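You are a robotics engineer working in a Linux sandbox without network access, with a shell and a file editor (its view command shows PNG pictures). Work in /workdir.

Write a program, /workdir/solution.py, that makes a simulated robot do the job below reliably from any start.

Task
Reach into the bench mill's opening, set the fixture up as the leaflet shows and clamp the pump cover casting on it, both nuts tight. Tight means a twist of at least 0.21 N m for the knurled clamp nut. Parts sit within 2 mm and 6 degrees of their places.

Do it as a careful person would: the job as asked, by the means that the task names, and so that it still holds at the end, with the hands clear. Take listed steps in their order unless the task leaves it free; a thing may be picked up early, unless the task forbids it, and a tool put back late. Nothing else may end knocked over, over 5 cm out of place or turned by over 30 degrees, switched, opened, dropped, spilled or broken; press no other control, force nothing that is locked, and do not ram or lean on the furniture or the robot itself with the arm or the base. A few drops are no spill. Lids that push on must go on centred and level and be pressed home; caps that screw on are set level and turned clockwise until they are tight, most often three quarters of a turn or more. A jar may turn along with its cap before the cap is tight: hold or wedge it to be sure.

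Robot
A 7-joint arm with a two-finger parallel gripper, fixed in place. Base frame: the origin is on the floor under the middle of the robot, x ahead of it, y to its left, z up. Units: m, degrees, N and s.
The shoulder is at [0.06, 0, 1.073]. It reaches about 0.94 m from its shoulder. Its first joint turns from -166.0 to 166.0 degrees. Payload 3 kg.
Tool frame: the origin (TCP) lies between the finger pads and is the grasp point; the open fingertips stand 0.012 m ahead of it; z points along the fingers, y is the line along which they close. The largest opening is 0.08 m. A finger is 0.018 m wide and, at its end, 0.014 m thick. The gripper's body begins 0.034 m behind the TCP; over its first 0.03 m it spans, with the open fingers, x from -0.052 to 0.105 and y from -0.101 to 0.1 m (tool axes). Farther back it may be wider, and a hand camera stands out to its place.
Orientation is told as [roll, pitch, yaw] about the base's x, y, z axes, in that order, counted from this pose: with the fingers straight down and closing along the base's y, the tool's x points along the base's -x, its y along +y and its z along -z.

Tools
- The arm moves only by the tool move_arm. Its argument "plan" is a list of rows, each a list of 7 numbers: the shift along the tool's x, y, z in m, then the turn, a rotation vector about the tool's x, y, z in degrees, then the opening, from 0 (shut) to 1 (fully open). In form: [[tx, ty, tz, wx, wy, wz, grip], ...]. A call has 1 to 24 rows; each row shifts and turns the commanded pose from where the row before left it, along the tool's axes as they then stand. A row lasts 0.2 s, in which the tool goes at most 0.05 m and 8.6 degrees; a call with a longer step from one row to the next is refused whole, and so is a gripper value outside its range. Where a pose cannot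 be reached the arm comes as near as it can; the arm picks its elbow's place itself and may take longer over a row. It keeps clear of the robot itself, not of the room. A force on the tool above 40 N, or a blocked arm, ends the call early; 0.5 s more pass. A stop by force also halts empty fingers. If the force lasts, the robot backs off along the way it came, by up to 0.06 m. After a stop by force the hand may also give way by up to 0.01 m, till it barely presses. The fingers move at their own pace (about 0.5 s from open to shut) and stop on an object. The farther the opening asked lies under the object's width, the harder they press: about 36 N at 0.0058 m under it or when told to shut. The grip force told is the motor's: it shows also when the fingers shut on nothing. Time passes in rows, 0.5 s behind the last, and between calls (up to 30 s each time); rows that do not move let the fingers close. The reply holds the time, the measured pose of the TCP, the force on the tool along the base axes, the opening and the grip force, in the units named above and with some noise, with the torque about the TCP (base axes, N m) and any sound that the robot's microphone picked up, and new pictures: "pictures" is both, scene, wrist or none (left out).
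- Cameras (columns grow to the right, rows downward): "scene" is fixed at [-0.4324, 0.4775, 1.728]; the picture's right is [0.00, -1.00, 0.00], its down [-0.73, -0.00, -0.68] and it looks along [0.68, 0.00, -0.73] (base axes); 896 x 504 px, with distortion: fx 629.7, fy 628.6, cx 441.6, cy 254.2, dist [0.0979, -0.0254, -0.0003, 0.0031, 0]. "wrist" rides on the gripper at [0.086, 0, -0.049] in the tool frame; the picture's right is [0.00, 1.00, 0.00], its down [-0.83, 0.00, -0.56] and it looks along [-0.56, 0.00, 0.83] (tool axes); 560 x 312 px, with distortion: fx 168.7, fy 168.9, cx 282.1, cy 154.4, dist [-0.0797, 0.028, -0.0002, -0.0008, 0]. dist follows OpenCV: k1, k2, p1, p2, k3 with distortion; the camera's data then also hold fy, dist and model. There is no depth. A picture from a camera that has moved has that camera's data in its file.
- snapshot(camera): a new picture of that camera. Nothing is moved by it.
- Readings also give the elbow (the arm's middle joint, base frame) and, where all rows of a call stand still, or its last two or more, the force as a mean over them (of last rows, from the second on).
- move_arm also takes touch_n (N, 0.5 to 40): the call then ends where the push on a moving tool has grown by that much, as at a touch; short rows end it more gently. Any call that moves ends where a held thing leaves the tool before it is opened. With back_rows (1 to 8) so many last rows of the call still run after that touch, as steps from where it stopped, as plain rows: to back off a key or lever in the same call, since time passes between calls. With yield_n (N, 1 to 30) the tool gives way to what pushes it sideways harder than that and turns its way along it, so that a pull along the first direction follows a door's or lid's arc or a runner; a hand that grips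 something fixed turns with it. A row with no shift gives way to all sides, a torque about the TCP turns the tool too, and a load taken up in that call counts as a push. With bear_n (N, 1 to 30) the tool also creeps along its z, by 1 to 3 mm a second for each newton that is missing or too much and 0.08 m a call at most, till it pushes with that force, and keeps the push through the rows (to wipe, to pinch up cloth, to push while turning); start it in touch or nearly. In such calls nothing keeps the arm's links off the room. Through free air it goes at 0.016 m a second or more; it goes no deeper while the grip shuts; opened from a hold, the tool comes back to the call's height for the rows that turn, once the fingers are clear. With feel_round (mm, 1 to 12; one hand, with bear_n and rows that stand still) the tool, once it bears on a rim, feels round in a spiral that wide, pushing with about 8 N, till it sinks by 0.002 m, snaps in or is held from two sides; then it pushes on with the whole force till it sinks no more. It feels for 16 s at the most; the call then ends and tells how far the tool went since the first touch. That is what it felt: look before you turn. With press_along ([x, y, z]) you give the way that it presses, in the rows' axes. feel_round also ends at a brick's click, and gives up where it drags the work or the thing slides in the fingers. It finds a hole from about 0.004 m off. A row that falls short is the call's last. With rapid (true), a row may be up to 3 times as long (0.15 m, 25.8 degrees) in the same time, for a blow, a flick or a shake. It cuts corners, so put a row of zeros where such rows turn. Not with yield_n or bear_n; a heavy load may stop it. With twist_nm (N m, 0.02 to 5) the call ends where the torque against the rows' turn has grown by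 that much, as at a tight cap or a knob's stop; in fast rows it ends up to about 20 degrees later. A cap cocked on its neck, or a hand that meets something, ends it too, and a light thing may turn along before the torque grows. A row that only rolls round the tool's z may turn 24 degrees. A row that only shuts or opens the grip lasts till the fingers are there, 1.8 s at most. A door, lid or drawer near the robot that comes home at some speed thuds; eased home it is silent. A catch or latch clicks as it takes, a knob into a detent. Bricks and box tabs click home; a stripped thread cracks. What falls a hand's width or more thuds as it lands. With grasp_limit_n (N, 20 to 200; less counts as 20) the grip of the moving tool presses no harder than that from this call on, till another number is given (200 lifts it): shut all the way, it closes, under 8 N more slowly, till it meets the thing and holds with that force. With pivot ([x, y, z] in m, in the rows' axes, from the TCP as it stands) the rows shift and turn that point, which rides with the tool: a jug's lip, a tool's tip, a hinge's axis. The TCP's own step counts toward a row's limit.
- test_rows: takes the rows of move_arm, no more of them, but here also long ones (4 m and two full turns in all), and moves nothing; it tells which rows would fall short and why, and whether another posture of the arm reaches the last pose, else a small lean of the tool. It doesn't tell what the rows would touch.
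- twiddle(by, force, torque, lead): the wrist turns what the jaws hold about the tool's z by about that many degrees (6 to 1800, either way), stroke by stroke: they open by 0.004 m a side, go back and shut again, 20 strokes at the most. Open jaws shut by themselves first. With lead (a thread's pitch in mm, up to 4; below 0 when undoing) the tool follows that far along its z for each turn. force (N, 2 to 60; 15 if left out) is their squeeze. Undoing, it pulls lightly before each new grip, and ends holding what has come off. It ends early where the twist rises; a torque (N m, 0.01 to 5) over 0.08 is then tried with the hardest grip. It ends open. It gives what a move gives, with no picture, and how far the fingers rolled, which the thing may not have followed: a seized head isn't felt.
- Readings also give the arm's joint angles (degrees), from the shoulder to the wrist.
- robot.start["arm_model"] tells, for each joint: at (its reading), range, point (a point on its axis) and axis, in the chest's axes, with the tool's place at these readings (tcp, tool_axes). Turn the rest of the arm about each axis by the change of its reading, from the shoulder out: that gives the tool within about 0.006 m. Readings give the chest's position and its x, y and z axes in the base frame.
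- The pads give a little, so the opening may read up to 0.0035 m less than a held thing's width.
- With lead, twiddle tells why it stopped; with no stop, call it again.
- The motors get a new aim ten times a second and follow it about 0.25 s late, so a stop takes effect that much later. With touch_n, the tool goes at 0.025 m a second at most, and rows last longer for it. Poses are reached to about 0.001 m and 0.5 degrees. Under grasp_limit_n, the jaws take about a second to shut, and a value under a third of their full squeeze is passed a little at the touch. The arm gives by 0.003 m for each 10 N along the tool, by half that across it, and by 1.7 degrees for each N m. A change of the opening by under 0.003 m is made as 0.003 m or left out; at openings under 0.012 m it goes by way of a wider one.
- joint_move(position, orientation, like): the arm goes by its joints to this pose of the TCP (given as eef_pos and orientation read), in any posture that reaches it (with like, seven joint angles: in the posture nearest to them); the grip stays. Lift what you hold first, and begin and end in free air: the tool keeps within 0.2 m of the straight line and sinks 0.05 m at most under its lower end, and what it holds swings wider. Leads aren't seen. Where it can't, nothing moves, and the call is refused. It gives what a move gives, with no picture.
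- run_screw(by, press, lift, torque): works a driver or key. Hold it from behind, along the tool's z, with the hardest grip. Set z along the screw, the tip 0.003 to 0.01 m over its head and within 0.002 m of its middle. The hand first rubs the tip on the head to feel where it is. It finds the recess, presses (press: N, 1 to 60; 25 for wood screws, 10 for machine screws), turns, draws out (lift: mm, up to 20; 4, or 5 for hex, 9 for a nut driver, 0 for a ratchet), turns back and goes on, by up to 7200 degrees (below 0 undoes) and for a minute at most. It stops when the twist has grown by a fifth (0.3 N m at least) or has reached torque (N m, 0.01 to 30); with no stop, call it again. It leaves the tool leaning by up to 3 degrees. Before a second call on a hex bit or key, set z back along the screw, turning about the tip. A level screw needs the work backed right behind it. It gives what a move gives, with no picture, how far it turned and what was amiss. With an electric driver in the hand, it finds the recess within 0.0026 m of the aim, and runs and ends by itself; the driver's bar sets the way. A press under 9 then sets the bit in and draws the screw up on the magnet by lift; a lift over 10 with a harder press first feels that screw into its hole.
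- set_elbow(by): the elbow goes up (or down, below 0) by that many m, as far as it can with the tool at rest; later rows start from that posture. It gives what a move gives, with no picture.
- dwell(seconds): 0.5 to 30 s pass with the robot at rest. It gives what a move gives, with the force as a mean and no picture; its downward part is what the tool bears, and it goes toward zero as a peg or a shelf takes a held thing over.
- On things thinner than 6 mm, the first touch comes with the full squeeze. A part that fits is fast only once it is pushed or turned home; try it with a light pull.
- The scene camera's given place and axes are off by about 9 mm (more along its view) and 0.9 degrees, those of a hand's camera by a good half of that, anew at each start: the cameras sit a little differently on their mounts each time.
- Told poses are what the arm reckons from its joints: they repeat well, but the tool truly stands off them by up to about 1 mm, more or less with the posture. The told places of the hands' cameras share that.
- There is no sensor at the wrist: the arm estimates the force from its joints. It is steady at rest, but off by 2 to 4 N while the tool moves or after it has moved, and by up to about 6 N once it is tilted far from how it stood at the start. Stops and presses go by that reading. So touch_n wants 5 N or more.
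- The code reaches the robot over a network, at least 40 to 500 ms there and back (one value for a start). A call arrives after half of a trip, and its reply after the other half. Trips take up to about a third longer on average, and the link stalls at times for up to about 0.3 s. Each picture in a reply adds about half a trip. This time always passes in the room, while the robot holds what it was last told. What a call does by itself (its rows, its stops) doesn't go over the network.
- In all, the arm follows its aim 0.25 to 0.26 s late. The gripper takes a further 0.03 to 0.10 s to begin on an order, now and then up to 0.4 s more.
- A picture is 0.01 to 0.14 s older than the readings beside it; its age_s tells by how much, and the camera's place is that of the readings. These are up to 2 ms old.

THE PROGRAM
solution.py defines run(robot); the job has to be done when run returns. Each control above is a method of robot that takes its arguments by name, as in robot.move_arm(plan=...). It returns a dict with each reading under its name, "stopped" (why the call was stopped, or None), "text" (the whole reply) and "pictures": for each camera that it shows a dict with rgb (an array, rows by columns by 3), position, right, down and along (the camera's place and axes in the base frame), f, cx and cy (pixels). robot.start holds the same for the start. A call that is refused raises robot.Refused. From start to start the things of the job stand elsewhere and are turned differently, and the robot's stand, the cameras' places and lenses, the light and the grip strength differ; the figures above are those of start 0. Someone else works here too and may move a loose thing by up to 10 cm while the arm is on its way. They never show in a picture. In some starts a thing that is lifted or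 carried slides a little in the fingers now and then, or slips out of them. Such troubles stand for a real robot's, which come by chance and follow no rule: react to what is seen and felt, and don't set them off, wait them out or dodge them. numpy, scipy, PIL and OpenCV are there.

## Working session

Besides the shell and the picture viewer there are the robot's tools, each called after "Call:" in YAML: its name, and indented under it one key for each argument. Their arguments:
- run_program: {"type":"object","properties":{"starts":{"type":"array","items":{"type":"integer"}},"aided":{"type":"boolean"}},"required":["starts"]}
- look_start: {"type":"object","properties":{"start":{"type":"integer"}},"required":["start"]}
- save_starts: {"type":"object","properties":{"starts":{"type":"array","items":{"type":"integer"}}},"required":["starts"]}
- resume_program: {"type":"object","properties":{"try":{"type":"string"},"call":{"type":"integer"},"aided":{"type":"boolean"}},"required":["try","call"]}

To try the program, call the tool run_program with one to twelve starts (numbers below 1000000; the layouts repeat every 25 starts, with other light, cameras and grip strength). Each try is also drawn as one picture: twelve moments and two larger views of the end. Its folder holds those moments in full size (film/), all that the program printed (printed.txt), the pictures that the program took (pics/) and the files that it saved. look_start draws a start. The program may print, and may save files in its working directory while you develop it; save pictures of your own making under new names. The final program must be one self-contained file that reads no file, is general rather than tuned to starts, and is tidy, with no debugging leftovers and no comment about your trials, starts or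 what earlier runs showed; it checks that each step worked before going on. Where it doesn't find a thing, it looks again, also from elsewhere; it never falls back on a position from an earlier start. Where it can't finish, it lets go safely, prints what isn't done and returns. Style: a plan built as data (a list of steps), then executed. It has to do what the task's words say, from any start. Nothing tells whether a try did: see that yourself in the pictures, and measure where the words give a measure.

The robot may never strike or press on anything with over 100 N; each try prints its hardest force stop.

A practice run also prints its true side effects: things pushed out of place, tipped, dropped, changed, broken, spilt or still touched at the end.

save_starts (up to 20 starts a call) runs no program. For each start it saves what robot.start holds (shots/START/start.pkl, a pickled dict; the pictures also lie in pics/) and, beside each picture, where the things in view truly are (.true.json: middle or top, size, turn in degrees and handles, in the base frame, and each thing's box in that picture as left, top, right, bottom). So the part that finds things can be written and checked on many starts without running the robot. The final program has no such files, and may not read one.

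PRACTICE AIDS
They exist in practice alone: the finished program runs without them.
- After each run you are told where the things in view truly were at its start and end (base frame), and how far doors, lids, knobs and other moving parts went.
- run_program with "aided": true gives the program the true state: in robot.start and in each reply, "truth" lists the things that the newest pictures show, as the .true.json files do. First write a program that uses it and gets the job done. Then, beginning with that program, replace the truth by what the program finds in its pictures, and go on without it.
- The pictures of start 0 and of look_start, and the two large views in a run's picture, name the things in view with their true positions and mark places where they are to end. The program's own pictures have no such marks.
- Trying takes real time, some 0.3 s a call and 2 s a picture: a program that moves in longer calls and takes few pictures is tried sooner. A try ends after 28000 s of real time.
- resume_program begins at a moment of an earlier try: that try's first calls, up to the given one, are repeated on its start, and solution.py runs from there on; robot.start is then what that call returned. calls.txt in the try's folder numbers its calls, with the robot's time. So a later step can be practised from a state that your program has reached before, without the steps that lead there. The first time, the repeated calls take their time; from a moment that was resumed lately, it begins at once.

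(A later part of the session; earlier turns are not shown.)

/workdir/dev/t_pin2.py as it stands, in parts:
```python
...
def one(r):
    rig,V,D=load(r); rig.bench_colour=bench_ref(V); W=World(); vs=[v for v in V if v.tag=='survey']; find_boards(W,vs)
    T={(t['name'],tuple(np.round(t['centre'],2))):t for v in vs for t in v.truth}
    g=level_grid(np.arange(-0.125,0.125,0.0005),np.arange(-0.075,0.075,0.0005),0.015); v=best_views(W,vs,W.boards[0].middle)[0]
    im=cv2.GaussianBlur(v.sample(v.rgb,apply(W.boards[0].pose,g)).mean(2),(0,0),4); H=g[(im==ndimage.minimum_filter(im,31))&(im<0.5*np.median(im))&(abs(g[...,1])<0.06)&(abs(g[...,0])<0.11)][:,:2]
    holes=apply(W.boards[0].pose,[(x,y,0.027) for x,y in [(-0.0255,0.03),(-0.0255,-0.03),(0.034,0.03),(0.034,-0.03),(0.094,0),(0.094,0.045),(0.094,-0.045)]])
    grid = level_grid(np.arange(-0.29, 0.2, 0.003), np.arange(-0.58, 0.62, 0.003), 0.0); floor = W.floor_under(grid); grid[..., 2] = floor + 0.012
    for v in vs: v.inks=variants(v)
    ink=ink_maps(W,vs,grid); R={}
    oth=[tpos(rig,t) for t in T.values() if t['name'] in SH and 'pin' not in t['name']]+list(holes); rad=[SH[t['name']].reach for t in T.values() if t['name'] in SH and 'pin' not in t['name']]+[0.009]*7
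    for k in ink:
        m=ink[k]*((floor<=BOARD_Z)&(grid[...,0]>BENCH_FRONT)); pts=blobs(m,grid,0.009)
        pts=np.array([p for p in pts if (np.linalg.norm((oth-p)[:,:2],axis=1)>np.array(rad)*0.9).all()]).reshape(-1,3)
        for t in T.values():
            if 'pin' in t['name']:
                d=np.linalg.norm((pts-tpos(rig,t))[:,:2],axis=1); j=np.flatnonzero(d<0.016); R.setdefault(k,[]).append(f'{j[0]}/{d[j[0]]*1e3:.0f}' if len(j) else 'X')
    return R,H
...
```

```bash
cd /workdir/dev; sed -i 's/W.boards\[0\].middle)\[0\]/W.boards[0].middle+0.01*Z)[0]/' t_pin2.py; export OMP_NUM_THREADS=1 OPENBLAS_NUM_THREADS=1; python t_pin2.py
```

```text
[[-110.0, -60.0], [-110.0, -59.5], [-110.0, -59.0], [-110.0, -58.5], [-110.0, -58.0], [-110.0, -57.5], [-110.0, -57.0], [-110.0, -56.5], [-110.0, -56.0], [-110.0, -55.5], [-110.0, -55.0], [-110.0, -54.5], [-110.0, -54.0], [-110.0, -53.5], [-110.0, -53.0], [-110.0, -52.5], [-110.0, -52.0], [-110.0, -51.5], [-110.0, -51.0], [-110.0, -50.5], [-110.0, -50.0], [-110.0, -49.5], [-110.0, -49.0], [-110.0, -48.5], [-110.0, -48.0], [-110.0, -47.5], [-110.0, -47.0], [-110.0, -46.5], [-110.0, -46.0], [-110.0, -45.5], [-110.0, -45.0], [-110.0, -44.5], [-110.0, -44.0], [-110.0, -43.5], [-110.0, -43.0], [-110.0, -42.5], [-110.0, -42.0], [-110.0, -41.5], [-110.0, -41.0], [-110.0, -40.5], [-110.0, -40.0], [-110.0, -39.5], [-110.0, -39.0], [-110.0, -38.5], [-110.0, -38.0], [-110.0, -37.5], [-110.0, -37.0], [-110.0, -36.5], [-110.0, -36.0], [-110.0, -35.5], [-110.0, -35.0], [-110.0, -34.5], [-110.0, -34.0], [-110.0, -33.5], [-110.0, -33.0], [-110.0, -32.5], [-110.0, -32.0], [-110.0, -31.5], [-110.0, -31.0], [-110.0, -30.5], [-110.0, -30.0], [-110.0, -29.5], [-110.0, -29.0], [-110.0, -28.5], [-110.0, -28.0], [-110.0, -27.5], [-110.0, -27.0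], [-110.0, -26.5], [-110.0, -26.0], [-110.0, -25.5], [-110.0, -25.0], [-110.0, -24.5], [-110.0, -24.0], [-110.0, -23.5], [-110.0, -23.0], [-110.0, -22.5], [-110.0, -22.0], [-110.0, -21.5], [-110.0, -21.0], [-110.0, -20.5], [-110.0, -20.0], [-110.0, -19.5], [-110.0, -19.0], [-110.0, -18.5], [-110.0, -18.0], [-110.0, -17.5], [-110.0, -17.0], [-110.0, -16.5], [-110.0, -16.0], [-110.0, -15.5], [-110.0, -15.0], [-110.0, -14.5], [-110.0, -14.0], [-110.0, -13.5], [-110.0, -13.0], [-110.0, -12.5], [-110.0, -12.0], [-110.0, -11.5], [-110.0, -11.0], [-110.0, -10.5], [-110.0, -10.0], [-110.0, -9.5], [-110.0, -9.0], [-110.0, -8.5], [-110.0, -8.0], [-110.0, -7.5], [-110.0, -7.0], [-110.0, -6.5], [-110.0, -6.0], [-110.0, -5.5], [-110.0, -5.0], [-110.0, -4.5], [-110.0, -4.0], [-110.0, -3.5], [-110.0, -3.0], [-110.0, -2.5], [-110.0, -2.0], [-110.0, -1.5], [-110.0, -1.0], [-110.0, -0.5], [-110.0, 0.0], [-110.0, 0.5], [-110.0, 1.0], [-110.0, 1.5], [-110.0, 2.0], [-110.0, 2.5], [-110.0, 3.0], [-110.0, 3.5], [-110.0, 4.0], [-110.0, 4.5], [-110.0, 5.0], [-110.0, 5.5], [-110.0, 6.0], [-110.0, 6.5], [-110.0, 7.0], [-110.0, 7.5], [-110.0, 8.0], [-110.0, 8.5], [-110.0, 9.0], [-110.0, 9.5], [-110.0, 10.0], [-110.0, 10.5], [-110.0, 11.0], [-110.0, 11.5], [-110.0, 12.0], [-110.0, 12.5], [-110.0, 13.0], [-110.0, 13.5], [-110.0, 14.0], [-110.0, 14.5], [-110.0, 15.0], [-110.0, 15.5], [-110.0, 16.0], [-110.0, 16.5], [-110.0, 17.0], [-110.0, 17.5], [-110.0, 18.0], [-110.0, 18.5], [-110.0, 19.0], [-110.0, 19.5], [-110.0, 20.0], [-110.0, 20.5], [-110.0, 21.0], [-110.0, 21.5], [-110.0, 22.0], [-110.0, 22.5], [-110.0, 23.0], [-110.0, 23.5], [-110.0, 24.0], [-110.0, 24.5], [-110.0, 25.0], [-110.0, 25.5], [-110.0, 26.0], [-110.0, 26.5], [-110.0, 27.0], [-110.0, 27.5], [-110.0, 28.0], [-110.0, 28.5], [-110.0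, 29.0], [-110.0, 29.5], [-110.0, 30.0], [-110.0, 30.5], [-110.0, 31.0], [-109.5, -60.0], [-109.5, -59.5], [-109.5, -59.0], [-109.5, -58.5], [-109.5, -58.0], [-109.5, -57.5], [-109.5, -57.0], [-109.5, -56.5], [-109.5, -56.0], [-109.5, -55.5], [-109.5, -55.0], [-109.5, -54.5], [-109.5, -54.0], [-109.5, -53.5], [-109.5, -53.0], [-109.5, -52.5], [-109.5, -52.0], [-109.5, -51.5], [-109.5, -51.0], [-109.5, -50.5], [-109.5, -50.0], [-109.5, -49.5], [-109.5, -49.0], [-109.5, -48.5], [-109.5, -48.0], [-109.5, -47.5], [-109.5, -47.0], [-109.5, -46.5], [-109.5, -46.0], [-109.5, -45.5], [-109.5, -45.0], [-109.5, -44.5], [-109.5, -44.0], [-109.5, -43.5], [-109.5, -43.0], [-109.5, -42.5], [-109.5, -42.0], [-109.5, -41.5], [-109.5, -41.0], [-109.5, -40.5], [-109.5, -40.0], [-109.5, -39.5], [-109.5, -39.0], [-109.5, -38.5], [-109.5, -38.0], [-109.5, -37.5], [-109.5, -37.0], [-109.5, -36.5], [-109.5, -36.0], [-109.5, -35.5], [-109.5, -35.0], [-109.5, -34.5], [-109.5, -34.0], [-109.5, -33.5], [-109.5, -33.0], [-109.5, -32.5], [-109.5, -32.0], [-109.5, -31.5], [-109.5, -31.0], [-109.5, -30.5], [-109.5, -30.0], [-109.5, -29.5], [-109.5, -29.0], [-109.5, -28.5], [-109.5, -28.0], [-109.5, -27.5], [-109.5, -27.0], [-109.5, -26.5], [-109.5, -26.0], [-109.5, -25.5], [-109.5, -25.0], [-109.5, -24.5], [-109.5, -24.0], [-109.5, -23.5], [-109.5, -23.0], [-109.5, -22.5], [-109.5, -22.0], [-109.5, -21.5], [-109.5, -21.0], [-109.5, -20.5], [-109.5, -20.0], [-109.5, -19.5], [-109.5, -19.0], [-109.5, -18.5], [-109.5, -18.0], [-109.5, -17.5], [-109.5, -17.0], [-109.5, -16.5], [-109.5, -16.0], [-109.5, -15.5], [-109.5, -15.0], [-109.5, -14.5], [-109.5, -14.0], [-109.5, -13.5], [-109.5, -13.0], [-109.5, -12.5], [-109.5, -12.0], [-109.5, -11.5], [-109.5, -11.0], [-109.5, -10.5], [-109.5, -10.0], [-109.5, -9.5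], [-109.5, -9.0], [-109.5, -8.5], [-109.5, -8.0], [-109.5, -7.5], [-109.5, -7.0], [-109.5, -6.5], [-109.5, -6.0], [-109.5, -5.5], [-109.5, -5.0], [-109.5, -4.5], [-109.5, -4.0], [-109.5, -3.5], [-109.5, -3.0], [-109.5, -2.5], [-109.5, -2.0], [-109.5, -1.5], [-109.5, -1.0], [-109.5, -0.5], [-109.5, 0.0], [-109.5, 0.5], [-109.5, 1.0], [-109.5, 1.5], [-109.5, 2.0], [-109.5, 2.5], [-109.5, 3.0], [-109.5, 3.5], [-109.5, 4.0], [-109.5, 4.5], [-109.5, 5.0], [-109.5, 5.5], [-109.5, 6.0], [-109.5, 6.5], [-109.5, 7.0], [-109.5, 7.5], [-109.5, 8.0], [-109.5, 8.5], [-109.5, 9.0], [-109.5, 9.5], [-109.5, 10.0], [-109.5, 10.5], [-109.5, 11.0], [-109.5, 11.5], [-109.5, 12.0], [-109.5, 12.5], [-109.5, 13.0], [-109.5, 13.5], [-109.5, 14.0], [-109.5, 14.5], [-109.5, 15.0], [-109.5, 15.5], [-109.5, 16.0], [-109.5, 16.5], [-109.5, 17.0], [-109.5, 17.5], [-109.5, 18.0], [-109.5, 18.5], [-109.5, 19.0], [-109.5, 19.5], [-109.5, 20.0], [-109.5, 20.5], [-109.5, 21.0], [-109.5, 21.5], [-109.5, 22.0], [-109.5, 22.5], [-109.5, 23.0], [-109.5, 23.5], [-109.5, 24.0], [-109.5, 24.5], [-109.5, 25.0], [-109.5, 25.5], [-109.5, 26.0], [-109.5, 26.5], [-109.5, 27.0], [-109.5, 27.5], [-109.5, 28.0], [-109.5, 28.5], [-109.5, 29.0], [-109.5, 29.5], [-109.5, 30.0], [-109.5, 30.5], [-109.5, 31.0], [-109.0, -60.0], [-109.0, -59.5], [-109.0, -59.0], [-109.0, -58.5], [-109.0, -58.0], [-109.0, -57.5], [-109.0, -57.0], [-109.0, -56.5], [-109.0, -56.0], [-109.0, -55.5], [-109.0, -55.0], [-109.0, -54.5], [-109.0, -54.0], [-109.0, -53.5], [-109.0, -53.0], [-109.0, -52.5], [-109.0, -52.0], [-109.0, -51.5], [-109.0, -51.0], [-109.0, -50.5], [-109.0, -50.0], [-109.0, -49.5], [-109.0, -49.0], [-109.0, -48.5], [-109.0, -48.0], [-109.0, -47.5], [-109.0, -47.0], [-109.0, -46.5], [-109.0, -46.0], [-109.0, -45.5], [-109.0, -45.0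], [-109.0, -44.5], [-109.0, -44.0], [-109.0, -43.5], [-109.0, -43.0], [-109.0, -42.5], [-109.0, -42.0], [-109.0, -41.5], [-109.0, -41.0], [-109.0, -40.5], [-109.0, -40.0], [-109.0, -39.5], [-109.0, -39.0], [-109.0, -38.5], [-109.0, -38.0], [-109.0, -37.5], [-109.0, -37.0], [-109.0, -36.5], [-109.0, -36.0], [-109.0, -35.5], [-109.0, -35.0], [-109.0, -34.5], [-109.0, -34.0], [-109.0, -33.5], [-109.0, -33.0], [-109.0, -32.5], [-109.0, -32.0], [-109.0, -31.5], [-109.0, -31.0], [-109.0, -30.5], [-109.0, -30.0], [-109.0, -29.5], [-109.0, -29.0], [-109.0, -28.5], [-109.0, -28.0], [-109.0, -27.5], [-109.0, -27.0], [-109.0, -26.5], [-109.0, -26.0], [-109.0, -25.5], [-109.0, -25.0], [-109.0, -24.5], [-109.0, -24.0], [-109.0, -23.5], [-109.0, -23.0], [-109.0, -22.5], [-109.0, -22.0], [-109.0, -21.5], [-109.0, -21.0], [-109.0, -20.5], [-109.0, -20.0], [-109.0, -19.5], [-109.0, -19.0], [-109.0, -18.5], [-109.0, -18.0], [-109.0, -17.5], [-109.0, -17.0], [-109.0, -16.5], [-109.0, -16.0], [-109.0, -15.5], [-109.0, -15.0], [-109.0, -14.5], [-109.0, -14.0], [-109.0, -13.5], [-109.0, -13.0], [-109.0, -12.5], [-109.0, -12.0], [-109.0, -11.5], [-109.0, -11.0], [-109.0, -10.5], [-109.0, -10.0], [-109.0, -9.5], [-109.0, -9.0], [-109.0, -8.5], [-109.0, -8.0], [-109.0, -7.5], [-109.0, -7.0], [-109.0, -6.5], [-109.0, -6.0], [-109.0, -5.5], [-109.0, -5.0], [-109.0, -4.5], [-109.0, -4.0], [-109.0, -3.5], [-109.0, -3.0], [-109.0, -2.5], [-109.0, -2.0], [-109.0, -1.5], [-109.0, -1.0], [-109.0, -0.5], [-109.0, 0.0], [-109.0, 0.5], [-109.0, 1.0], [-109.0, 1.5], [-109.0, 2.0], [-109.0, 2.5], [-109.0, 3.0], [-109.0, 3.5], [-109.0, 4.0], [-109.0, 4.5], [-109.0, 5.0], [-109.0, 5.5], [-109.0, 6.0], [-109.0, 6.5], [-109.0, 7.0], [-109.0, 7.5], [-109.0, 8.0], [-109.0, 8.5], [-109.0, 9.0], [-109.0, 9.5], [-109.0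, 10.0], [-109.0, 10.5], [-109.0, 11.0], [-109.0, 11.5], [-109.0, 12.0], [-109.0, 12.5], [-109.0, 13.0], [-109.0, 13.5], [-109.0, 14.0], [-109.0, 14.5], [-109.0, 15.0], [-109.0, 15.5], [-109.0, 16.0], [-109.0, 16.5], [-109.0, 17.0], [-109.0, 17.5], [-109.0, 18.0], [-109.0, 18.5], [-109.0, 19.0], [-109.0, 19.5], [-109.0, 20.0], [-109.0, 20.5], [-109.0, 21.0], [-109.0, 21.5], [-109.0, 22.0], [-109.0, 22.5], [-109.0, 23.0], [-109.0, 23.5], [-109.0, 24.0], [-109.0, 24.5], [-109.0, 25.0], [-109.0, 25.5], [-109.0, 26.0], [-109.0, 26.5], [-109.0, 27.0], [-109.0, 27.5], [-109.0, 28.0], [-109.0, 28.5], [-109.0, 29.0], [-109.0, 29.5], [-109.0, 30.0], [-109.0, 30.5], [-108.5, -60.0], [-108.5, -59.5], [-108.5, -59.0], [-108.5, -58.5], [-108.5, -58.0], [-108.5, -57.5], [-108.5, -57.0], [-108.5, -56.5], [-108.5, -56.0], [-108.5, -55.5], [-108.5, -55.0], [-108.5, -54.5], [-108.5, -54.0], [-108.5, -53.5], [-108.5, -53.0], [-108.5, -52.5], [-108.5, -52.0], [-108.5, -51.5], [-108.5, -51.0], [-108.5, -50.5], [-108.5, -50.0], [-108.5, -49.5], [-108.5, -49.0], [-108.5, -48.5], [-108.5, -48.0], [-108.5, -47.5], [-108.5, -47.0], [-108.5, -46.5], [-108.5, -46.0], [-108.5, -45.5], [-108.5, -45.0], [-108.5, -44.5], [-108.5, -44.0], [-108.5, -43.5], [-108.5, -43.0], [-108.5, -42.5], [-108.5, -42.0], [-108.5, -41.5], [-108.5, -41.0], [-108.5, -40.5], [-108.5, -40.0], [-108.5, -39.5], [-108.5, -39.0], [-108.5, -38.5], [-108.5, -38.0], [-108.5, -37.5], [-108.5, -37.0], [-108.5, -36.5], [-108.5, -36.0], [-108.5, -35.5], [-108.5, -35.0], [-108.5, -34.5], [-108.5, -34.0], [-108.5, -33.5], [-108.5, -33.0], [-108.5, -32.5], [-108.5, -32.0], [-108.5, -31.5], [-108.5, -31.0], [-108.5, -30.5], [-108.5, -30.0], [-108.5, -29.5], [-108.5, -29.0], [-108.5, -28.5], [-108.5, -28.0], [-108.5, -27.5], [-108.5, -27.0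], [-108.5, -26.5], [-108.5, -26.0], [-108.5, -25.5], [-108.5, -25.0], [-108.5, -24.5], [-108.5, -24.0], [-108.5, -23.5], [-108.5, -23.0], [-108.5, -22.5], [-108.5, -22.0], [-108.5, -21.5], [-108.5, -21.0], [-108.5, -20.5], [-108.5, -20.0], [-108.5, -19.5], [-108.5, -19.0], [-108.5, -18.5], [-108.5, -18.0], [-108.5, -17.5], [-108.5, -17.0], [-108.5, -16.5], [-108.5, -16.0], [-108.5, -15.5], [-108.5, -15.0], [-108.5, -14.5], [-108.5, -14.0], [-108.5, -13.5], [-108.5, -13.0], [-108.5, -12.5], [-108.5, -12.0], [-108.5, -11.5], [-108.5, -11.0], [-108.5, -10.5], [-108.5, -10.0], [-108.5, -9.5], [-108.5, -9.0], [-108.5, -8.5], [-108.5, -8.0], [-108.5, -7.5], [-108.5, -7.0], [-108.5, -6.5], [-108.5, -6.0], [-108.5, -5.5], [-108.5, -5.0], [-108.5, -4.5], [-108.5, -4.0], [-108.5, -3.5], [-108.5, -3.0], [-108.5, -2.5], [-108.5, -2.0], [-108.5, -1.5], [-108.5, -1.0], [-108.5, -0.5], [-108.5, 0.0], [-108.5, 0.5], [-108.5, 1.0], [-108.5, 1.5], [-108.5, 2.0], [-108.5, 2.5], [-108.5, 3.0], [-108.5, 3.5], [-108.5, 4.0], [-108.5, 4.5], [-108.5, 5.0], [-108.5, 5.5], [-108.5, 6.0], [-108.5, 6.5], [-108.5, 7.0], [-108.5, 7.5], [-108.5, 8.0], [-108.5, 8.5], [-108.5, 9.0], [-108.5, 9.5], [-108.5, 10.0], [-108.5, 10.5], [-108.5, 11.0], [-108.5, 11.5], [-108.5, 12.0], [-108.5, 12.5], [-108.5, 13.0], [-108.5, 13.5], [-108.5, 14.0], [-108.5, 14.5], [-108.5, 15.0], [-108.5, 15.5], [-108.5, 16.0], [-108.5, 16.5], [-108.5, 17.0], [-108.5, 17.5], [-108.5, 18.0], [-108.5, 18.5], [-108.5, 19.0], [-108.5, 19.5], [-108.5, 20.0], [-108.5, 20.5], [-108.5, 21.0], [-108.5, 21.5], [-108.5, 22.0], [-108.5, 22.5], [-108.5, 23.0], [-108.5, 23.5], [-108.5, 24.0], [-108.5, 24.5], [-108.5, 25.0], [-108.5, 25.5], [-108.5, 26.0], [-108.5, 26.5], [-108.5, 27.0], [-108.5, 27.5], [-108.5, 28.0], [-108.5, 28.5], [-108.5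, 29.0], [-108.5, 29.5], [-108.5, 30.0], [-108.5, 30.5], [-108.0, -60.0], [-108.0, -59.5], [-108.0, -59.0], [-108.0, -58.5], [-108.0, -58.0], [-108.0, -57.5], [-108.0, -57.0], [-108.0, -56.5], [-108.0, -56.0], [-108.0, -55.5], [-108.0, -55.0], [-108.0, -54.5], [-108.0, -54.0], [-108.0, -53.5], [-108.0, -53.0], [-108.0, -52.5], [-108.0, -52.0], [-108.0, -51.5], [-108.0, -51.0], [-108.0, -50.5], [-108.0, -50.0], [-108.0, -49.5], [-108.0, -49.0], [-108.0, -48.5], [-108.0, -48.0], [-108.0, -47.5], [-108.0, -47.0], [-108.0, -46.5], [-108.0, -46.0], [-108.0, -45.5], [-108.0, -45.0], [-108.0, -44.5], [-108.0, -44.0], [-108.0, -43.5], [-108.0, -43.0], [-108.0, -42.5], [-108.0, -42.0], [-108.0, -41.5], [-108.0, -41.0], [-108.0, -40.5], [-108.0, -40.0], [-108.0, -39.5], [-108.0, -39.0], [-108.0, -38.5], [-108.0, -38.0], [-108.0, -37.5], [-108.0, -37.0], [-108.0, -36.5], [-108.0, -36.0], [-108.0, -35.5], [-108.0, -35.0], [-108.0, -34.5], [-108.0, -34.0], [-108.0, -33.5], [-108.0, -33.0], [-108.0, -32.5], [-108.0, -32.0], [-108.0, -31.5], [-108.0, -31.0], [-108.0, -30.5], [-108.0, -30.0], [-108.0, -29.5], [-108.0, -29.0], [-108.0, -28.5], [-108.0, -28.0], [-108.0, -27.5], [-108.0, -27.0], [-108.0, -26.5], [-108.0, -26.0], [-108.0, -25.5], [-108.0, -25.0], [-108.0, -24.5], [-108.0, -24.0], [-108.0, -23.5], [-108.0, -23.0], [-108.0, -22.5], [-108.0, -22.0], [-108.0, -21.5], [-108.0, -21.0], [-108.0, -20.5], [-108.0, -20.0], [-108.0, -19.5], [-108.0, -19.0], [-108.0, -18.5], [-108.0, -18.0], [-108.0, -17.5], [-108.0, -17.0], [-108.0, -16.5], [-108.0, -16.0], [-108.0, -15.5], [-108.0, -15.0], [-108.0, -14.5], [-108.0, -14.0], [-108.0, -13.5], [-108.0, -13.0], [-108.0, -12.5], [-108.0, -12.0], [-108.0, -11.5], [-108.0, -11.0], [-108.0, -10.5], [-108.0, -10.0], [-108.0, -9.5], [-108.0, -9.0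], [-108.0, -8.5], [-108.0, -8.0], [-108.0, -7.5], [-108.0, -7.0], [-108.0, -6.5], [-108.0, -6.0], [-108.0, -5.5], [-108.0, -5.0], [-108.0, -4.5], [-108.0, -4.0], [-108.0, -3.5], [-108.0, -3.0], [-108.0, -2.5], [-108.0, -2.0], [-108.0, -1.5], [-108.0, -1.0], [-108.0, -0.5], [-108.0, 0.0], [-108.0, 0.5], [-108.0, 1.0], [-108.0, 1.5], [-108.0, 2.0], [-108.0, 2.5], [-108.0, 3.0], [-108.0, 3.5], [-108.0, 4.0], [-108.0, 4.5], [-108.0, 5.0], [-108.0, 5.5], [-108.0, 6.0], [-108.0, 6.5], [-108.0, 7.0], [-108.0, 7.5], [-108.0, 8.0], [-108.0, 8.5], [-108.0, 9.0], [-108.0, 9.5], [-108.0, 10.0], [-108.0, 10.5], [-108.0, 11.0], [-108.0, 11.5], [-108.0, 12.0], [-108.0, 12.5], [-108.0, 13.0], [-108.0, 13.5], [-108.0, 14.0], [-108.0, 14.5], [-108.0, 15.0], [-108.0, 15.5], [-108.0, 16.0], [-108.0, 16.5], [-108.0, 17.0], [-108.0, 17.5], [-108.0, 18.0], [-108.0, 18.5], [-108.0, 19.0], [-108.0, 19.5], [-108.0, 20.0], [-108.0, 20.5], [-108.0, 21.0], [-108.0, 21.5], [-108.0, 22.0], [-108.0, 22.5], [-108.0, 23.0], [-108.0, 23.5], [-108.0, 24.0], [-108.0, 24.5], [-108.0, 25.0], [-108.0, 25.5], [-108.0, 26.0], [-108.0, 26.5], [-108.0, 27.0], [-108.0, 27.5], [-108.0, 28.0], [-108.0, 28.5], [-108.0, 29.0], [-108.0, 29.5], [-108.0, 30.0], [-107.5, -60.0], [< truncated 443515 characters >57.0], [24.0, -56.5], [24.0, -56.0], [24.0, -55.5], [24.0, -55.0], [24.0, -54.5], [24.0, -54.0], [24.0, -53.5], [24.0, -53.0], [24.0, -52.5], [24.0, -52.0], [24.0, -51.5], [24.0, -51.0], [24.0, -50.5], [24.0, -50.0], [24.0, -49.5], [24.0, -49.0], [24.0, -48.5], [24.0, -48.0], [24.0, -47.5], [24.0, -47.0], [24.0, -46.5], [24.0, -46.0], [24.0, -45.5], [24.0, -45.0], [24.0, -44.5], [24.0, -44.0], [24.5, -60.0], [24.5, -59.5], [24.5, -59.0], [24.5, -58.5], [24.5, -58.0], [24.5, -57.5], [24.5, -57.0], [24.5, -56.5], [24.5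, -56.0], [24.5, -55.5], [24.5, -55.0], [24.5, -54.5], [24.5, -54.0], [24.5, -53.5], [24.5, -53.0], [24.5, -52.5], [24.5, -52.0], [24.5, -51.5], [24.5, -51.0], [24.5, -50.5], [24.5, -50.0], [24.5, -49.5], [24.5, -49.0], [24.5, -48.5], [24.5, -48.0], [24.5, -47.5], [24.5, -47.0], [24.5, -46.5], [24.5, -46.0], [24.5, -45.5], [24.5, -45.0], [24.5, -44.5], [25.0, -60.0], [25.0, -59.5], [25.0, -59.0], [25.0, -58.5], [25.0, -58.0], [25.0, -57.5], [25.0, -57.0], [25.0, -56.5], [25.0, -56.0], [25.0, -55.5], [25.0, -55.0], [25.0, -54.5], [25.0, -54.0], [25.0, -53.5], [25.0, -53.0], [25.0, -52.5], [25.0, -52.0], [25.0, -51.5], [25.0, -51.0], [25.0, -50.5], [25.0, -50.0], [25.0, -49.5], [25.0, -49.0], [25.0, -48.5], [25.0, -48.0], [25.0, -47.5], [25.0, -47.0], [25.0, -46.5], [25.0, -46.0], [25.0, -45.5], [25.0, -45.0], [25.0, -44.5], [25.5, -60.0], [25.5, -59.5], [25.5, -59.0], [25.5, -58.5], [25.5, -58.0], [25.5, -57.5], [25.5, -57.0], [25.5, -56.5], [25.5, -56.0], [25.5, -55.5], [25.5, -55.0], [25.5, -54.5], [25.5, -54.0], [25.5, -53.5], [25.5, -53.0], [25.5, -52.5], [25.5, -52.0], [25.5, -51.5], [25.5, -51.0], [25.5, -50.5], [25.5, -50.0], [25.5, -49.5], [25.5, -49.0], [25.5, -48.5], [25.5, -48.0], [25.5, -47.5], [25.5, -47.0], [25.5, -46.5], [25.5, -46.0], [25.5, -45.5], [25.5, -45.0], [26.0, -60.0], [26.0, -59.5], [26.0, -59.0], [26.0, -58.5], [26.0, -58.0], [26.0, -57.5], [26.0, -57.0], [26.0, -56.5], [26.0, -56.0], [26.0, -55.5], [26.0, -55.0], [26.0, -54.5], [26.0, -54.0], [26.0, -53.5], [26.0, -53.0], [26.0, -52.5], [26.0, -52.0], [26.0, -51.5], [26.0, -51.0], [26.0, -50.5], [26.0, -50.0], [26.0, -49.5], [26.0, -49.0], [26.0, -48.5], [26.0, -48.0], [26.0, -47.5], [26.0, -47.0], [26.0, -46.5], [26.0, -46.0], [26.0, -45.5], [26.5, -60.0], [26.5, -59.5], [26.5, -59.0], [26.5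, -58.5], [26.5, -58.0], [26.5, -57.5], [26.5, -57.0], [26.5, -56.5], [26.5, -56.0], [26.5, -55.5], [26.5, -55.0], [26.5, -54.5], [26.5, -54.0], [26.5, -53.5], [26.5, -53.0], [26.5, -52.5], [26.5, -52.0], [26.5, -51.5], [26.5, -51.0], [26.5, -50.5], [26.5, -50.0], [26.5, -49.5], [26.5, -49.0], [26.5, -48.5], [26.5, -48.0], [26.5, -47.5], [26.5, -47.0], [26.5, -46.5], [26.5, -46.0], [26.5, -45.5], [27.0, -60.0], [27.0, -59.5], [27.0, -59.0], [27.0, -58.5], [27.0, -58.0], [27.0, -57.5], [27.0, -57.0], [27.0, -56.5], [27.0, -56.0], [27.0, -55.5], [27.0, -55.0], [27.0, -54.5], [27.0, -54.0], [27.0, -53.5], [27.0, -53.0], [27.0, -52.5], [27.0, -52.0], [27.0, -51.5], [27.0, -51.0], [27.0, -50.5], [27.0, -50.0], [27.0, -49.5], [27.0, -49.0], [27.0, -48.5], [27.0, -48.0], [27.0, -47.5], [27.0, -47.0], [27.0, -46.5], [27.0, -46.0], [27.5, -60.0], [27.5, -59.5], [27.5, -59.0], [27.5, -58.5], [27.5, -58.0], [27.5, -57.5], [27.5, -57.0], [27.5, -56.5], [27.5, -56.0], [27.5, -55.5], [27.5, -55.0], [27.5, -54.5], [27.5, -54.0], [27.5, -53.5], [27.5, -53.0], [27.5, -52.5], [27.5, -52.0], [27.5, -51.5], [27.5, -51.0], [27.5, -50.5], [27.5, -50.0], [27.5, -49.5], [27.5, -49.0], [27.5, -48.5], [27.5, -48.0], [27.5, -47.5], [27.5, -47.0], [27.5, -46.5], [27.5, -46.0], [28.0, -60.0], [28.0, -59.5], [28.0, -59.0], [28.0, -58.5], [28.0, -58.0], [28.0, -57.5], [28.0, -57.0], [28.0, -56.5], [28.0, -56.0], [28.0, -55.5], [28.0, -55.0], [28.0, -54.5], [28.0, -54.0], [28.0, -53.5], [28.0, -53.0], [28.0, -52.5], [28.0, -52.0], [28.0, -51.5], [28.0, -51.0], [28.0, -50.5], [28.0, -50.0], [28.0, -49.5], [28.0, -49.0], [28.0, -48.5], [28.0, -48.0], [28.0, -47.5], [28.0, -47.0], [28.0, -46.5], [28.5, -60.0], [28.5, -59.5], [28.5, -59.0], [28.5, -58.5], [28.5, -58.0], [28.5, -57.5], [28.5, -57.0], [28.5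, -56.5], [28.5, -56.0], [28.5, -55.5], [28.5, -55.0], [28.5, -54.5], [28.5, -54.0], [28.5, -53.5], [28.5, -53.0], [28.5, -52.5], [28.5, -52.0], [28.5, -51.5], [28.5, -51.0], [28.5, -50.5], [28.5, -50.0], [28.5, -49.5], [28.5, -49.0], [28.5, -48.5], [28.5, -48.0], [28.5, -47.5], [28.5, -47.0], [28.5, -46.5], [29.0, -60.0], [29.0, -59.5], [29.0, -59.0], [29.0, -58.5], [29.0, -58.0], [29.0, -57.5], [29.0, -57.0], [29.0, -56.5], [29.0, -56.0], [29.0, -55.5], [29.0, -55.0], [29.0, -54.5], [29.0, -54.0], [29.0, -53.5], [29.0, -53.0], [29.0, -52.5], [29.0, -52.0], [29.0, -51.5], [29.0, -51.0], [29.0, -50.5], [29.0, -50.0], [29.0, -49.5], [29.0, -49.0], [29.0, -48.5], [29.0, -48.0], [29.0, -47.5], [29.0, -47.0], [29.5, -60.0], [29.5, -59.5], [29.5, -59.0], [29.5, -58.5], [29.5, -58.0], [29.5, -57.5], [29.5, -57.0], [29.5, -56.5], [29.5, -56.0], [29.5, -55.5], [29.5, -55.0], [29.5, -54.5], [29.5, -54.0], [29.5, -53.5], [29.5, -53.0], [29.5, -52.5], [29.5, -52.0], [29.5, -51.5], [29.5, -51.0], [29.5, -50.5], [29.5, -50.0], [29.5, -49.5], [29.5, -49.0], [29.5, -48.5], [29.5, -48.0], [29.5, -47.5], [30.0, -60.0], [30.0, -59.5], [30.0, -59.0], [30.0, -58.5], [30.0, -58.0], [30.0, -57.5], [30.0, -57.0], [30.0, -56.5], [30.0, -56.0], [30.0, -55.5], [30.0, -55.0], [30.0, -54.5], [30.0, -54.0], [30.0, -53.5], [30.0, -53.0], [30.0, -52.5], [30.0, -52.0], [30.0, -51.5], [30.0, -51.0], [30.0, -50.5], [30.0, -50.0], [30.0, -49.5], [30.0, -49.0], [30.0, -48.5], [30.0, -48.0], [30.0, -47.5], [30.5, -60.0], [30.5, -59.5], [30.5, -59.0], [30.5, -58.5], [30.5, -58.0], [30.5, -57.5], [30.5, -57.0], [30.5, -56.5], [30.5, -56.0], [30.5, -55.5], [30.5, -55.0], [30.5, -54.5], [30.5, -54.0], [30.5, -53.5], [30.5, -53.0], [30.5, -52.5], [30.5, -52.0], [30.5, -51.5], [30.5, -51.0], [30.5, -50.5], [30.5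, -50.0], [30.5, -49.5], [30.5, -49.0], [30.5, -48.5], [30.5, -48.0], [30.5, 28.0], [31.0, -60.0], [31.0, -59.5], [31.0, -59.0], [31.0, -58.5], [31.0, -58.0], [31.0, -57.5], [31.0, -57.0], [31.0, -56.5], [31.0, -56.0], [31.0, -55.5], [31.0, -55.0], [31.0, -54.5], [31.0, -54.0], [31.0, -53.5], [31.0, -53.0], [31.0, -52.5], [31.0, -52.0], [31.0, -51.5], [31.0, -51.0], [31.0, -50.5], [31.0, -50.0], [31.0, -49.5], [31.0, -49.0], [31.0, -48.5], [31.0, -48.0], [31.5, -60.0], [31.5, -59.5], [31.5, -59.0], [31.5, -58.5], [31.5, -58.0], [31.5, -57.5], [31.5, -57.0], [31.5, -56.5], [31.5, -56.0], [31.5, -55.5], [31.5, -55.0], [31.5, -54.5], [31.5, -54.0], [31.5, -53.5], [31.5, -53.0], [31.5, -52.5], [31.5, -52.0], [31.5, -51.5], [31.5, -51.0], [31.5, -50.5], [31.5, -50.0], [31.5, -49.5], [31.5, -49.0], [31.5, -48.5], [32.0, -60.0], [32.0, -59.5], [32.0, -59.0], [32.0, -58.5], [32.0, -58.0], [32.0, -57.5], [32.0, -57.0], [32.0, -56.5], [32.0, -56.0], [32.0, -55.5], [32.0, -55.0], [32.0, -54.5], [32.0, -54.0], [32.0, -53.5], [32.0, -53.0], [32.0, -52.5], [32.0, -52.0], [32.0, -51.5], [32.0, -51.0], [32.0, -50.5], [32.0, -50.0], [32.0, -49.5], [32.0, -49.0], [32.0, -48.5], [32.5, -60.0], [32.5, -59.5], [32.5, -59.0], [32.5, -58.5], [32.5, -58.0], [32.5, -57.5], [32.5, -57.0], [32.5, -56.5], [32.5, -56.0], [32.5, -55.5], [32.5, -55.0], [32.5, -54.5], [32.5, -54.0], [32.5, -53.5], [32.5, -53.0], [32.5, -52.5], [32.5, -52.0], [32.5, -51.5], [32.5, -51.0], [32.5, -50.5], [32.5, -50.0], [32.5, -49.5], [32.5, -49.0], [33.0, -60.0], [33.0, -59.5], [33.0, -59.0], [33.0, -58.5], [33.0, -58.0], [33.0, -57.5], [33.0, -57.0], [33.0, -56.5], [33.0, -56.0], [33.0, -55.5], [33.0, -55.0], [33.0, -54.5], [33.0, -54.0], [33.0, -53.5], [33.0, -53.0], [33.0, -52.5], [33.0, -52.0], [33.0, -51.5], [33.0,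 -51.0], [33.0, -50.5], [33.0, -50.0], [33.0, -49.5], [33.5, -60.0], [33.5, -59.5], [33.5, -59.0], [33.5, -58.5], [33.5, -58.0], [33.5, -57.5], [33.5, -57.0], [33.5, -56.5], [33.5, -56.0], [33.5, -55.5], [33.5, -55.0], [33.5, -54.5], [33.5, -54.0], [33.5, -53.5], [33.5, -53.0], [33.5, -52.5], [33.5, -52.0], [33.5, -51.5], [33.5, -51.0], [33.5, -50.5], [33.5, -50.0], [33.5, -49.5], [34.0, -60.0], [34.0, -59.5], [34.0, -59.0], [34.0, -58.5], [34.0, -58.0], [34.0, -57.5], [34.0, -57.0], [34.0, -56.5], [34.0, -56.0], [34.0, -55.5], [34.0, -55.0], [34.0, -54.5], [34.0, -54.0], [34.0, -53.5], [34.0, -53.0], [34.0, -52.5], [34.0, -52.0], [34.0, -51.5], [34.0, -51.0], [34.0, -50.5], [34.0, -50.0], [34.5, -60.0], [34.5, -59.5], [34.5, -59.0], [34.5, -58.5], [34.5, -58.0], [34.5, -57.5], [34.5, -57.0], [34.5, -56.5], [34.5, -56.0], [34.5, -55.5], [34.5, -55.0], [34.5, -54.5], [34.5, -54.0], [34.5, -53.5], [34.5, -53.0], [34.5, -52.5], [34.5, -52.0], [34.5, -51.5], [34.5, -51.0], [34.5, -50.5], [34.5, -50.0], [35.0, -60.0], [35.0, -59.5], [35.0, -59.0], [35.0, -58.5], [35.0, -58.0], [35.0, -57.5], [35.0, -57.0], [35.0, -56.5], [35.0, -56.0], [35.0, -55.5], [35.0, -55.0], [35.0, -54.5], [35.0, -54.0], [35.0, -53.5], [35.0, -53.0], [35.0, -52.5], [35.0, -52.0], [35.0, -51.5], [35.0, -51.0], [35.0, -50.5], [35.5, -60.0], [35.5, -59.5], [35.5, -59.0], [35.5, -58.5], [35.5, -58.0], [35.5, -57.5], [35.5, -57.0], [35.5, -56.5], [35.5, -56.0], [35.5, -55.5], [35.5, -55.0], [35.5, -54.5], [35.5, -54.0], [35.5, -53.5], [35.5, -53.0], [35.5, -52.5], [35.5, -52.0], [35.5, -51.5], [35.5, -51.0], [36.0, -60.0], [36.0, -59.5], [36.0, -59.0], [36.0, -58.5], [36.0, -58.0], [36.0, -57.5], [36.0, -57.0], [36.0, -56.5], [36.0, -56.0], [36.0, -55.5], [36.0, -55.0], [36.0, -54.5], [36.0, -54.0], [36.0,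 -53.5], [36.0, -53.0], [36.0, -52.5], [36.0, -52.0], [36.0, -51.5], [36.0, -51.0], [36.5, -60.0], [36.5, -59.5], [36.5, -59.0], [36.5, -58.5], [36.5, -58.0], [36.5, -57.5], [36.5, -57.0], [36.5, -56.5], [36.5, -56.0], [36.5, -55.5], [36.5, -55.0], [36.5, -54.5], [36.5, -54.0], [36.5, -53.5], [36.5, -53.0], [36.5, -52.5], [36.5, -52.0], [36.5, -51.5], [37.0, -60.0], [37.0, -59.5], [37.0, -59.0], [37.0, -58.5], [37.0, -58.0], [37.0, -57.5], [37.0, -57.0], [37.0, -56.5], [37.0, -56.0], [37.0, -55.5], [37.0, -55.0], [37.0, -54.5], [37.0, -54.0], [37.0, -53.5], [37.0, -53.0], [37.0, -52.5], [37.0, -52.0], [37.0, -51.5], [37.5, -60.0], [37.5, -59.5], [37.5, -59.0], [37.5, -58.5], [37.5, -58.0], [37.5, -57.5], [37.5, -57.0], [37.5, -56.5], [37.5, -56.0], [37.5, -55.5], [37.5, -55.0], [37.5, -54.5], [37.5, -54.0], [37.5, -53.5], [37.5, -53.0], [37.5, -52.5], [37.5, -52.0], [38.0, -60.0], [38.0, -59.5], [38.0, -59.0], [38.0, -58.5], [38.0, -58.0], [38.0, -57.5], [38.0, -57.0], [38.0, -56.5], [38.0, -56.0], [38.0, -55.5], [38.0, -55.0], [38.0, -54.5], [38.0, -54.0], [38.0, -53.5], [38.0, -53.0], [38.0, -52.5], [38.0, -52.0], [38.5, -60.0], [38.5, -59.5], [38.5, -59.0], [38.5, -58.5], [38.5, -58.0], [38.5, -57.5], [38.5, -57.0], [38.5, -56.5], [38.5, -56.0], [38.5, -55.5], [38.5, -55.0], [38.5, -54.5], [38.5, -54.0], [38.5, -53.5], [38.5, -53.0], [38.5, -52.5], [39.0, -60.0], [39.0, -59.5], [39.0, -59.0], [39.0, -58.5], [39.0, -58.0], [39.0, -57.5], [39.0, -57.0], [39.0, -56.5], [39.0, -56.0], [39.0, -55.5], [39.0, -55.0], [39.0, -54.5], [39.0, -54.0], [39.0, -53.5], [39.0, -53.0], [39.5, -60.0], [39.5, -59.5], [39.5, -59.0], [39.5, -58.5], [39.5, -58.0], [39.5, -57.5], [39.5, -57.0], [39.5, -56.5], [39.5, -56.0], [39.5, -55.5], [39.5, -55.0], [39.5, -54.5], [39.5, -54.0], [39.5,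 -53.5], [39.5, -53.0], [40.0, -60.0], [40.0, -59.5], [40.0, -59.0], [40.0, -58.5], [40.0, -58.0], [40.0, -57.5], [40.0, -57.0], [40.0, -56.5], [40.0, -56.0], [40.0, -55.5], [40.0, -55.0], [40.0, -54.5], [40.0, -54.0], [40.0, -53.5], [40.5, -60.0], [40.5, -59.5], [40.5, -59.0], [40.5, -58.5], [40.5, -58.0], [40.5, -57.5], [40.5, -57.0], [40.5, -56.5], [40.5, -56.0], [40.5, -55.5], [40.5, -55.0], [40.5, -54.5], [40.5, -54.0], [40.5, -53.5], [41.0, -60.0], [41.0, -59.5], [41.0, -59.0], [41.0, -58.5], [41.0, -58.0], [41.0, -57.5], [41.0, -57.0], [41.0, -56.5], [41.0, -56.0], [41.0, -55.5], [41.0, -55.0], [41.0, -54.5], [41.0, -54.0], [41.5, -60.0], [41.5, -59.5], [41.5, -59.0], [41.5, -58.5], [41.5, -58.0], [41.5, -57.5], [41.5, -57.0], [41.5, -56.5], [41.5, -56.0], [41.5, -55.5], [41.5, -55.0], [41.5, -54.5], [42.0, -60.0], [42.0, -59.5], [42.0, -59.0], [42.0, -58.5], [42.0, -58.0], [42.0, -57.5], [42.0, -57.0], [42.0, -56.5], [42.0, -56.0], [42.0, -55.5], [42.0, -55.0], [42.0, -54.5], [42.5, -60.0], [42.5, -59.5], [42.5, -59.0], [42.5, -58.5], [42.5, -58.0], [42.5, -57.5], [42.5, -57.0], [42.5, -56.5], [42.5, -56.0], [42.5, -55.5], [42.5, -55.0], [43.0, -60.0], [43.0, -59.5], [43.0, -59.0], [43.0, -58.5], [43.0, -58.0], [43.0, -57.5], [43.0, -57.0], [43.0, -56.5], [43.0, -56.0], [43.0, -55.5], [43.0, -55.0], [43.5, -60.0], [43.5, -59.5], [43.5, -59.0], [43.5, -58.5], [43.5, -58.0], [43.5, -57.5], [43.5, -57.0], [43.5, -56.5], [43.5, -56.0], [43.5, -55.5], [44.0, -60.0], [44.0, -59.5], [44.0, -59.0], [44.0, -58.5], [44.0, -58.0], [44.0, -57.5], [44.0, -57.0], [44.0, -56.5], [44.0, -56.0], [44.0, -55.5], [44.5, -60.0], [44.5, -59.5], [44.5, -59.0], [44.5, -58.5], [44.5, -58.0], [44.5, -57.5], [44.5, -57.0], [44.5, -56.5], [44.5, -56.0], [45.0, -60.0], [45.0, -59.5], [45.0,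 -59.0], [45.0, -58.5], [45.0, -58.0], [45.0, -57.5], [45.0, -57.0], [45.0, -56.5], [45.5, -60.0], [45.5, -59.5], [45.5, -59.0], [45.5, -58.5], [45.5, -58.0], [45.5, -57.5], [45.5, -57.0], [45.5, -56.5], [46.0, -60.0], [46.0, -59.5], [46.0, -59.0], [46.0, -58.5], [46.0, -58.0], [46.0, -57.5], [46.0, -57.0], [46.5, -60.0], [46.5, -59.5], [46.5, -59.0], [46.5, -58.5], [46.5, -58.0], [46.5, -57.5], [46.5, -57.0], [47.0, -60.0], [47.0, -59.5], [47.0, -59.0], [47.0, -58.5], [47.0, -58.0], [47.0, -57.5], [47.5, -60.0], [47.5, -59.5], [47.5, -59.0], [47.5, -58.5], [47.5, -58.0], [48.0, -60.0], [48.0, -59.5], [48.0, -59.0], [48.0, -58.5], [48.0, -58.0], [48.5, -60.0], [48.5, -59.5], [48.5, -59.0], [48.5, -58.5], [49.0, -60.0], [49.0, -59.5], [49.0, -59.0], [49.0, -58.5], [49.5, -60.0], [49.5, -59.5], [49.5, -59.0], [50.0, -60.0], [50.0, -59.5], [50.0, -59.0], [50.5, -60.0], [50.5, -59.5], [51.0, -60.0], [51.5, -60.0], [85.0, -46.5], [85.0, 1.0], [85.0, 48.0]]
[[-110.0, 59.0], [-110.0, 59.5], [-109.5, 59.5], [-109.0, 59.5], [-25.5, -28.0], [-25.0, 27.5], [29.0, -28.0], [29.0, 28.0], [84.0, -47.5], [84.0, 0.0], [84.0, 48.0]]
[[-81.5, 27.5], [-25.0, -28.5], [-25.0, 27.0], [30.0, -29.0], [30.0, 27.5], [85.0, -49.0], [85.0, -0.5], [85.5, 47.5]]
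c 2/4 0/2 3/4 1/6 0/3 1/2 4/1 2/1 0/1 1/1 1/3 0/4 0/4 1/3 0/3 2/4 3/2 1/3 2/2 1/1 1/1 12/13 2/15 0/4
an 3/1 0/2 7/1 1/3 7/0 6/2 2/1 4/6 4/3 2/10 0/2 3/7 0/1 1/3 7/3 2/4 0/1 2/3 5/5 0/4 0/4 6/10 5/13 14/4
anb 7/5 4/2 5/1 2/6 7/3 6/2 5/1 6/8 5/3 0/13 3/2 2/10 0/1 1/3 8/3 0/4 0/1 4/3 8/5 15/4 0/4 9/14 11/12 18/7
br 14/5 1/2 6/1 0/1 12/4 7/2 3/1 6/11 13/5 15/3 1/2 11/3 1/4 0/3 16/4 6/2 9/1 14/2 4/6 0/1 0/4 4/14 0/0 14/4
mix 2/4 0/2 1/1 0/3 4/4 1/2 0/1 1/4 0/5 1/5 0/2 1/4 1/4 0/3 2/3 1/2 0/1 2/3 1/6 0/1 0/4 4/10 4/6 5/4
ng 15/5 0/2 2/1 0/1 4/3 2/2 1/1 5/8 14/5 1/3 1/2 10/3 0/4 1/3 18/4 7/2 2/1 6/2 3/4 0/4 0/1 1/14 1/4 15/4
```

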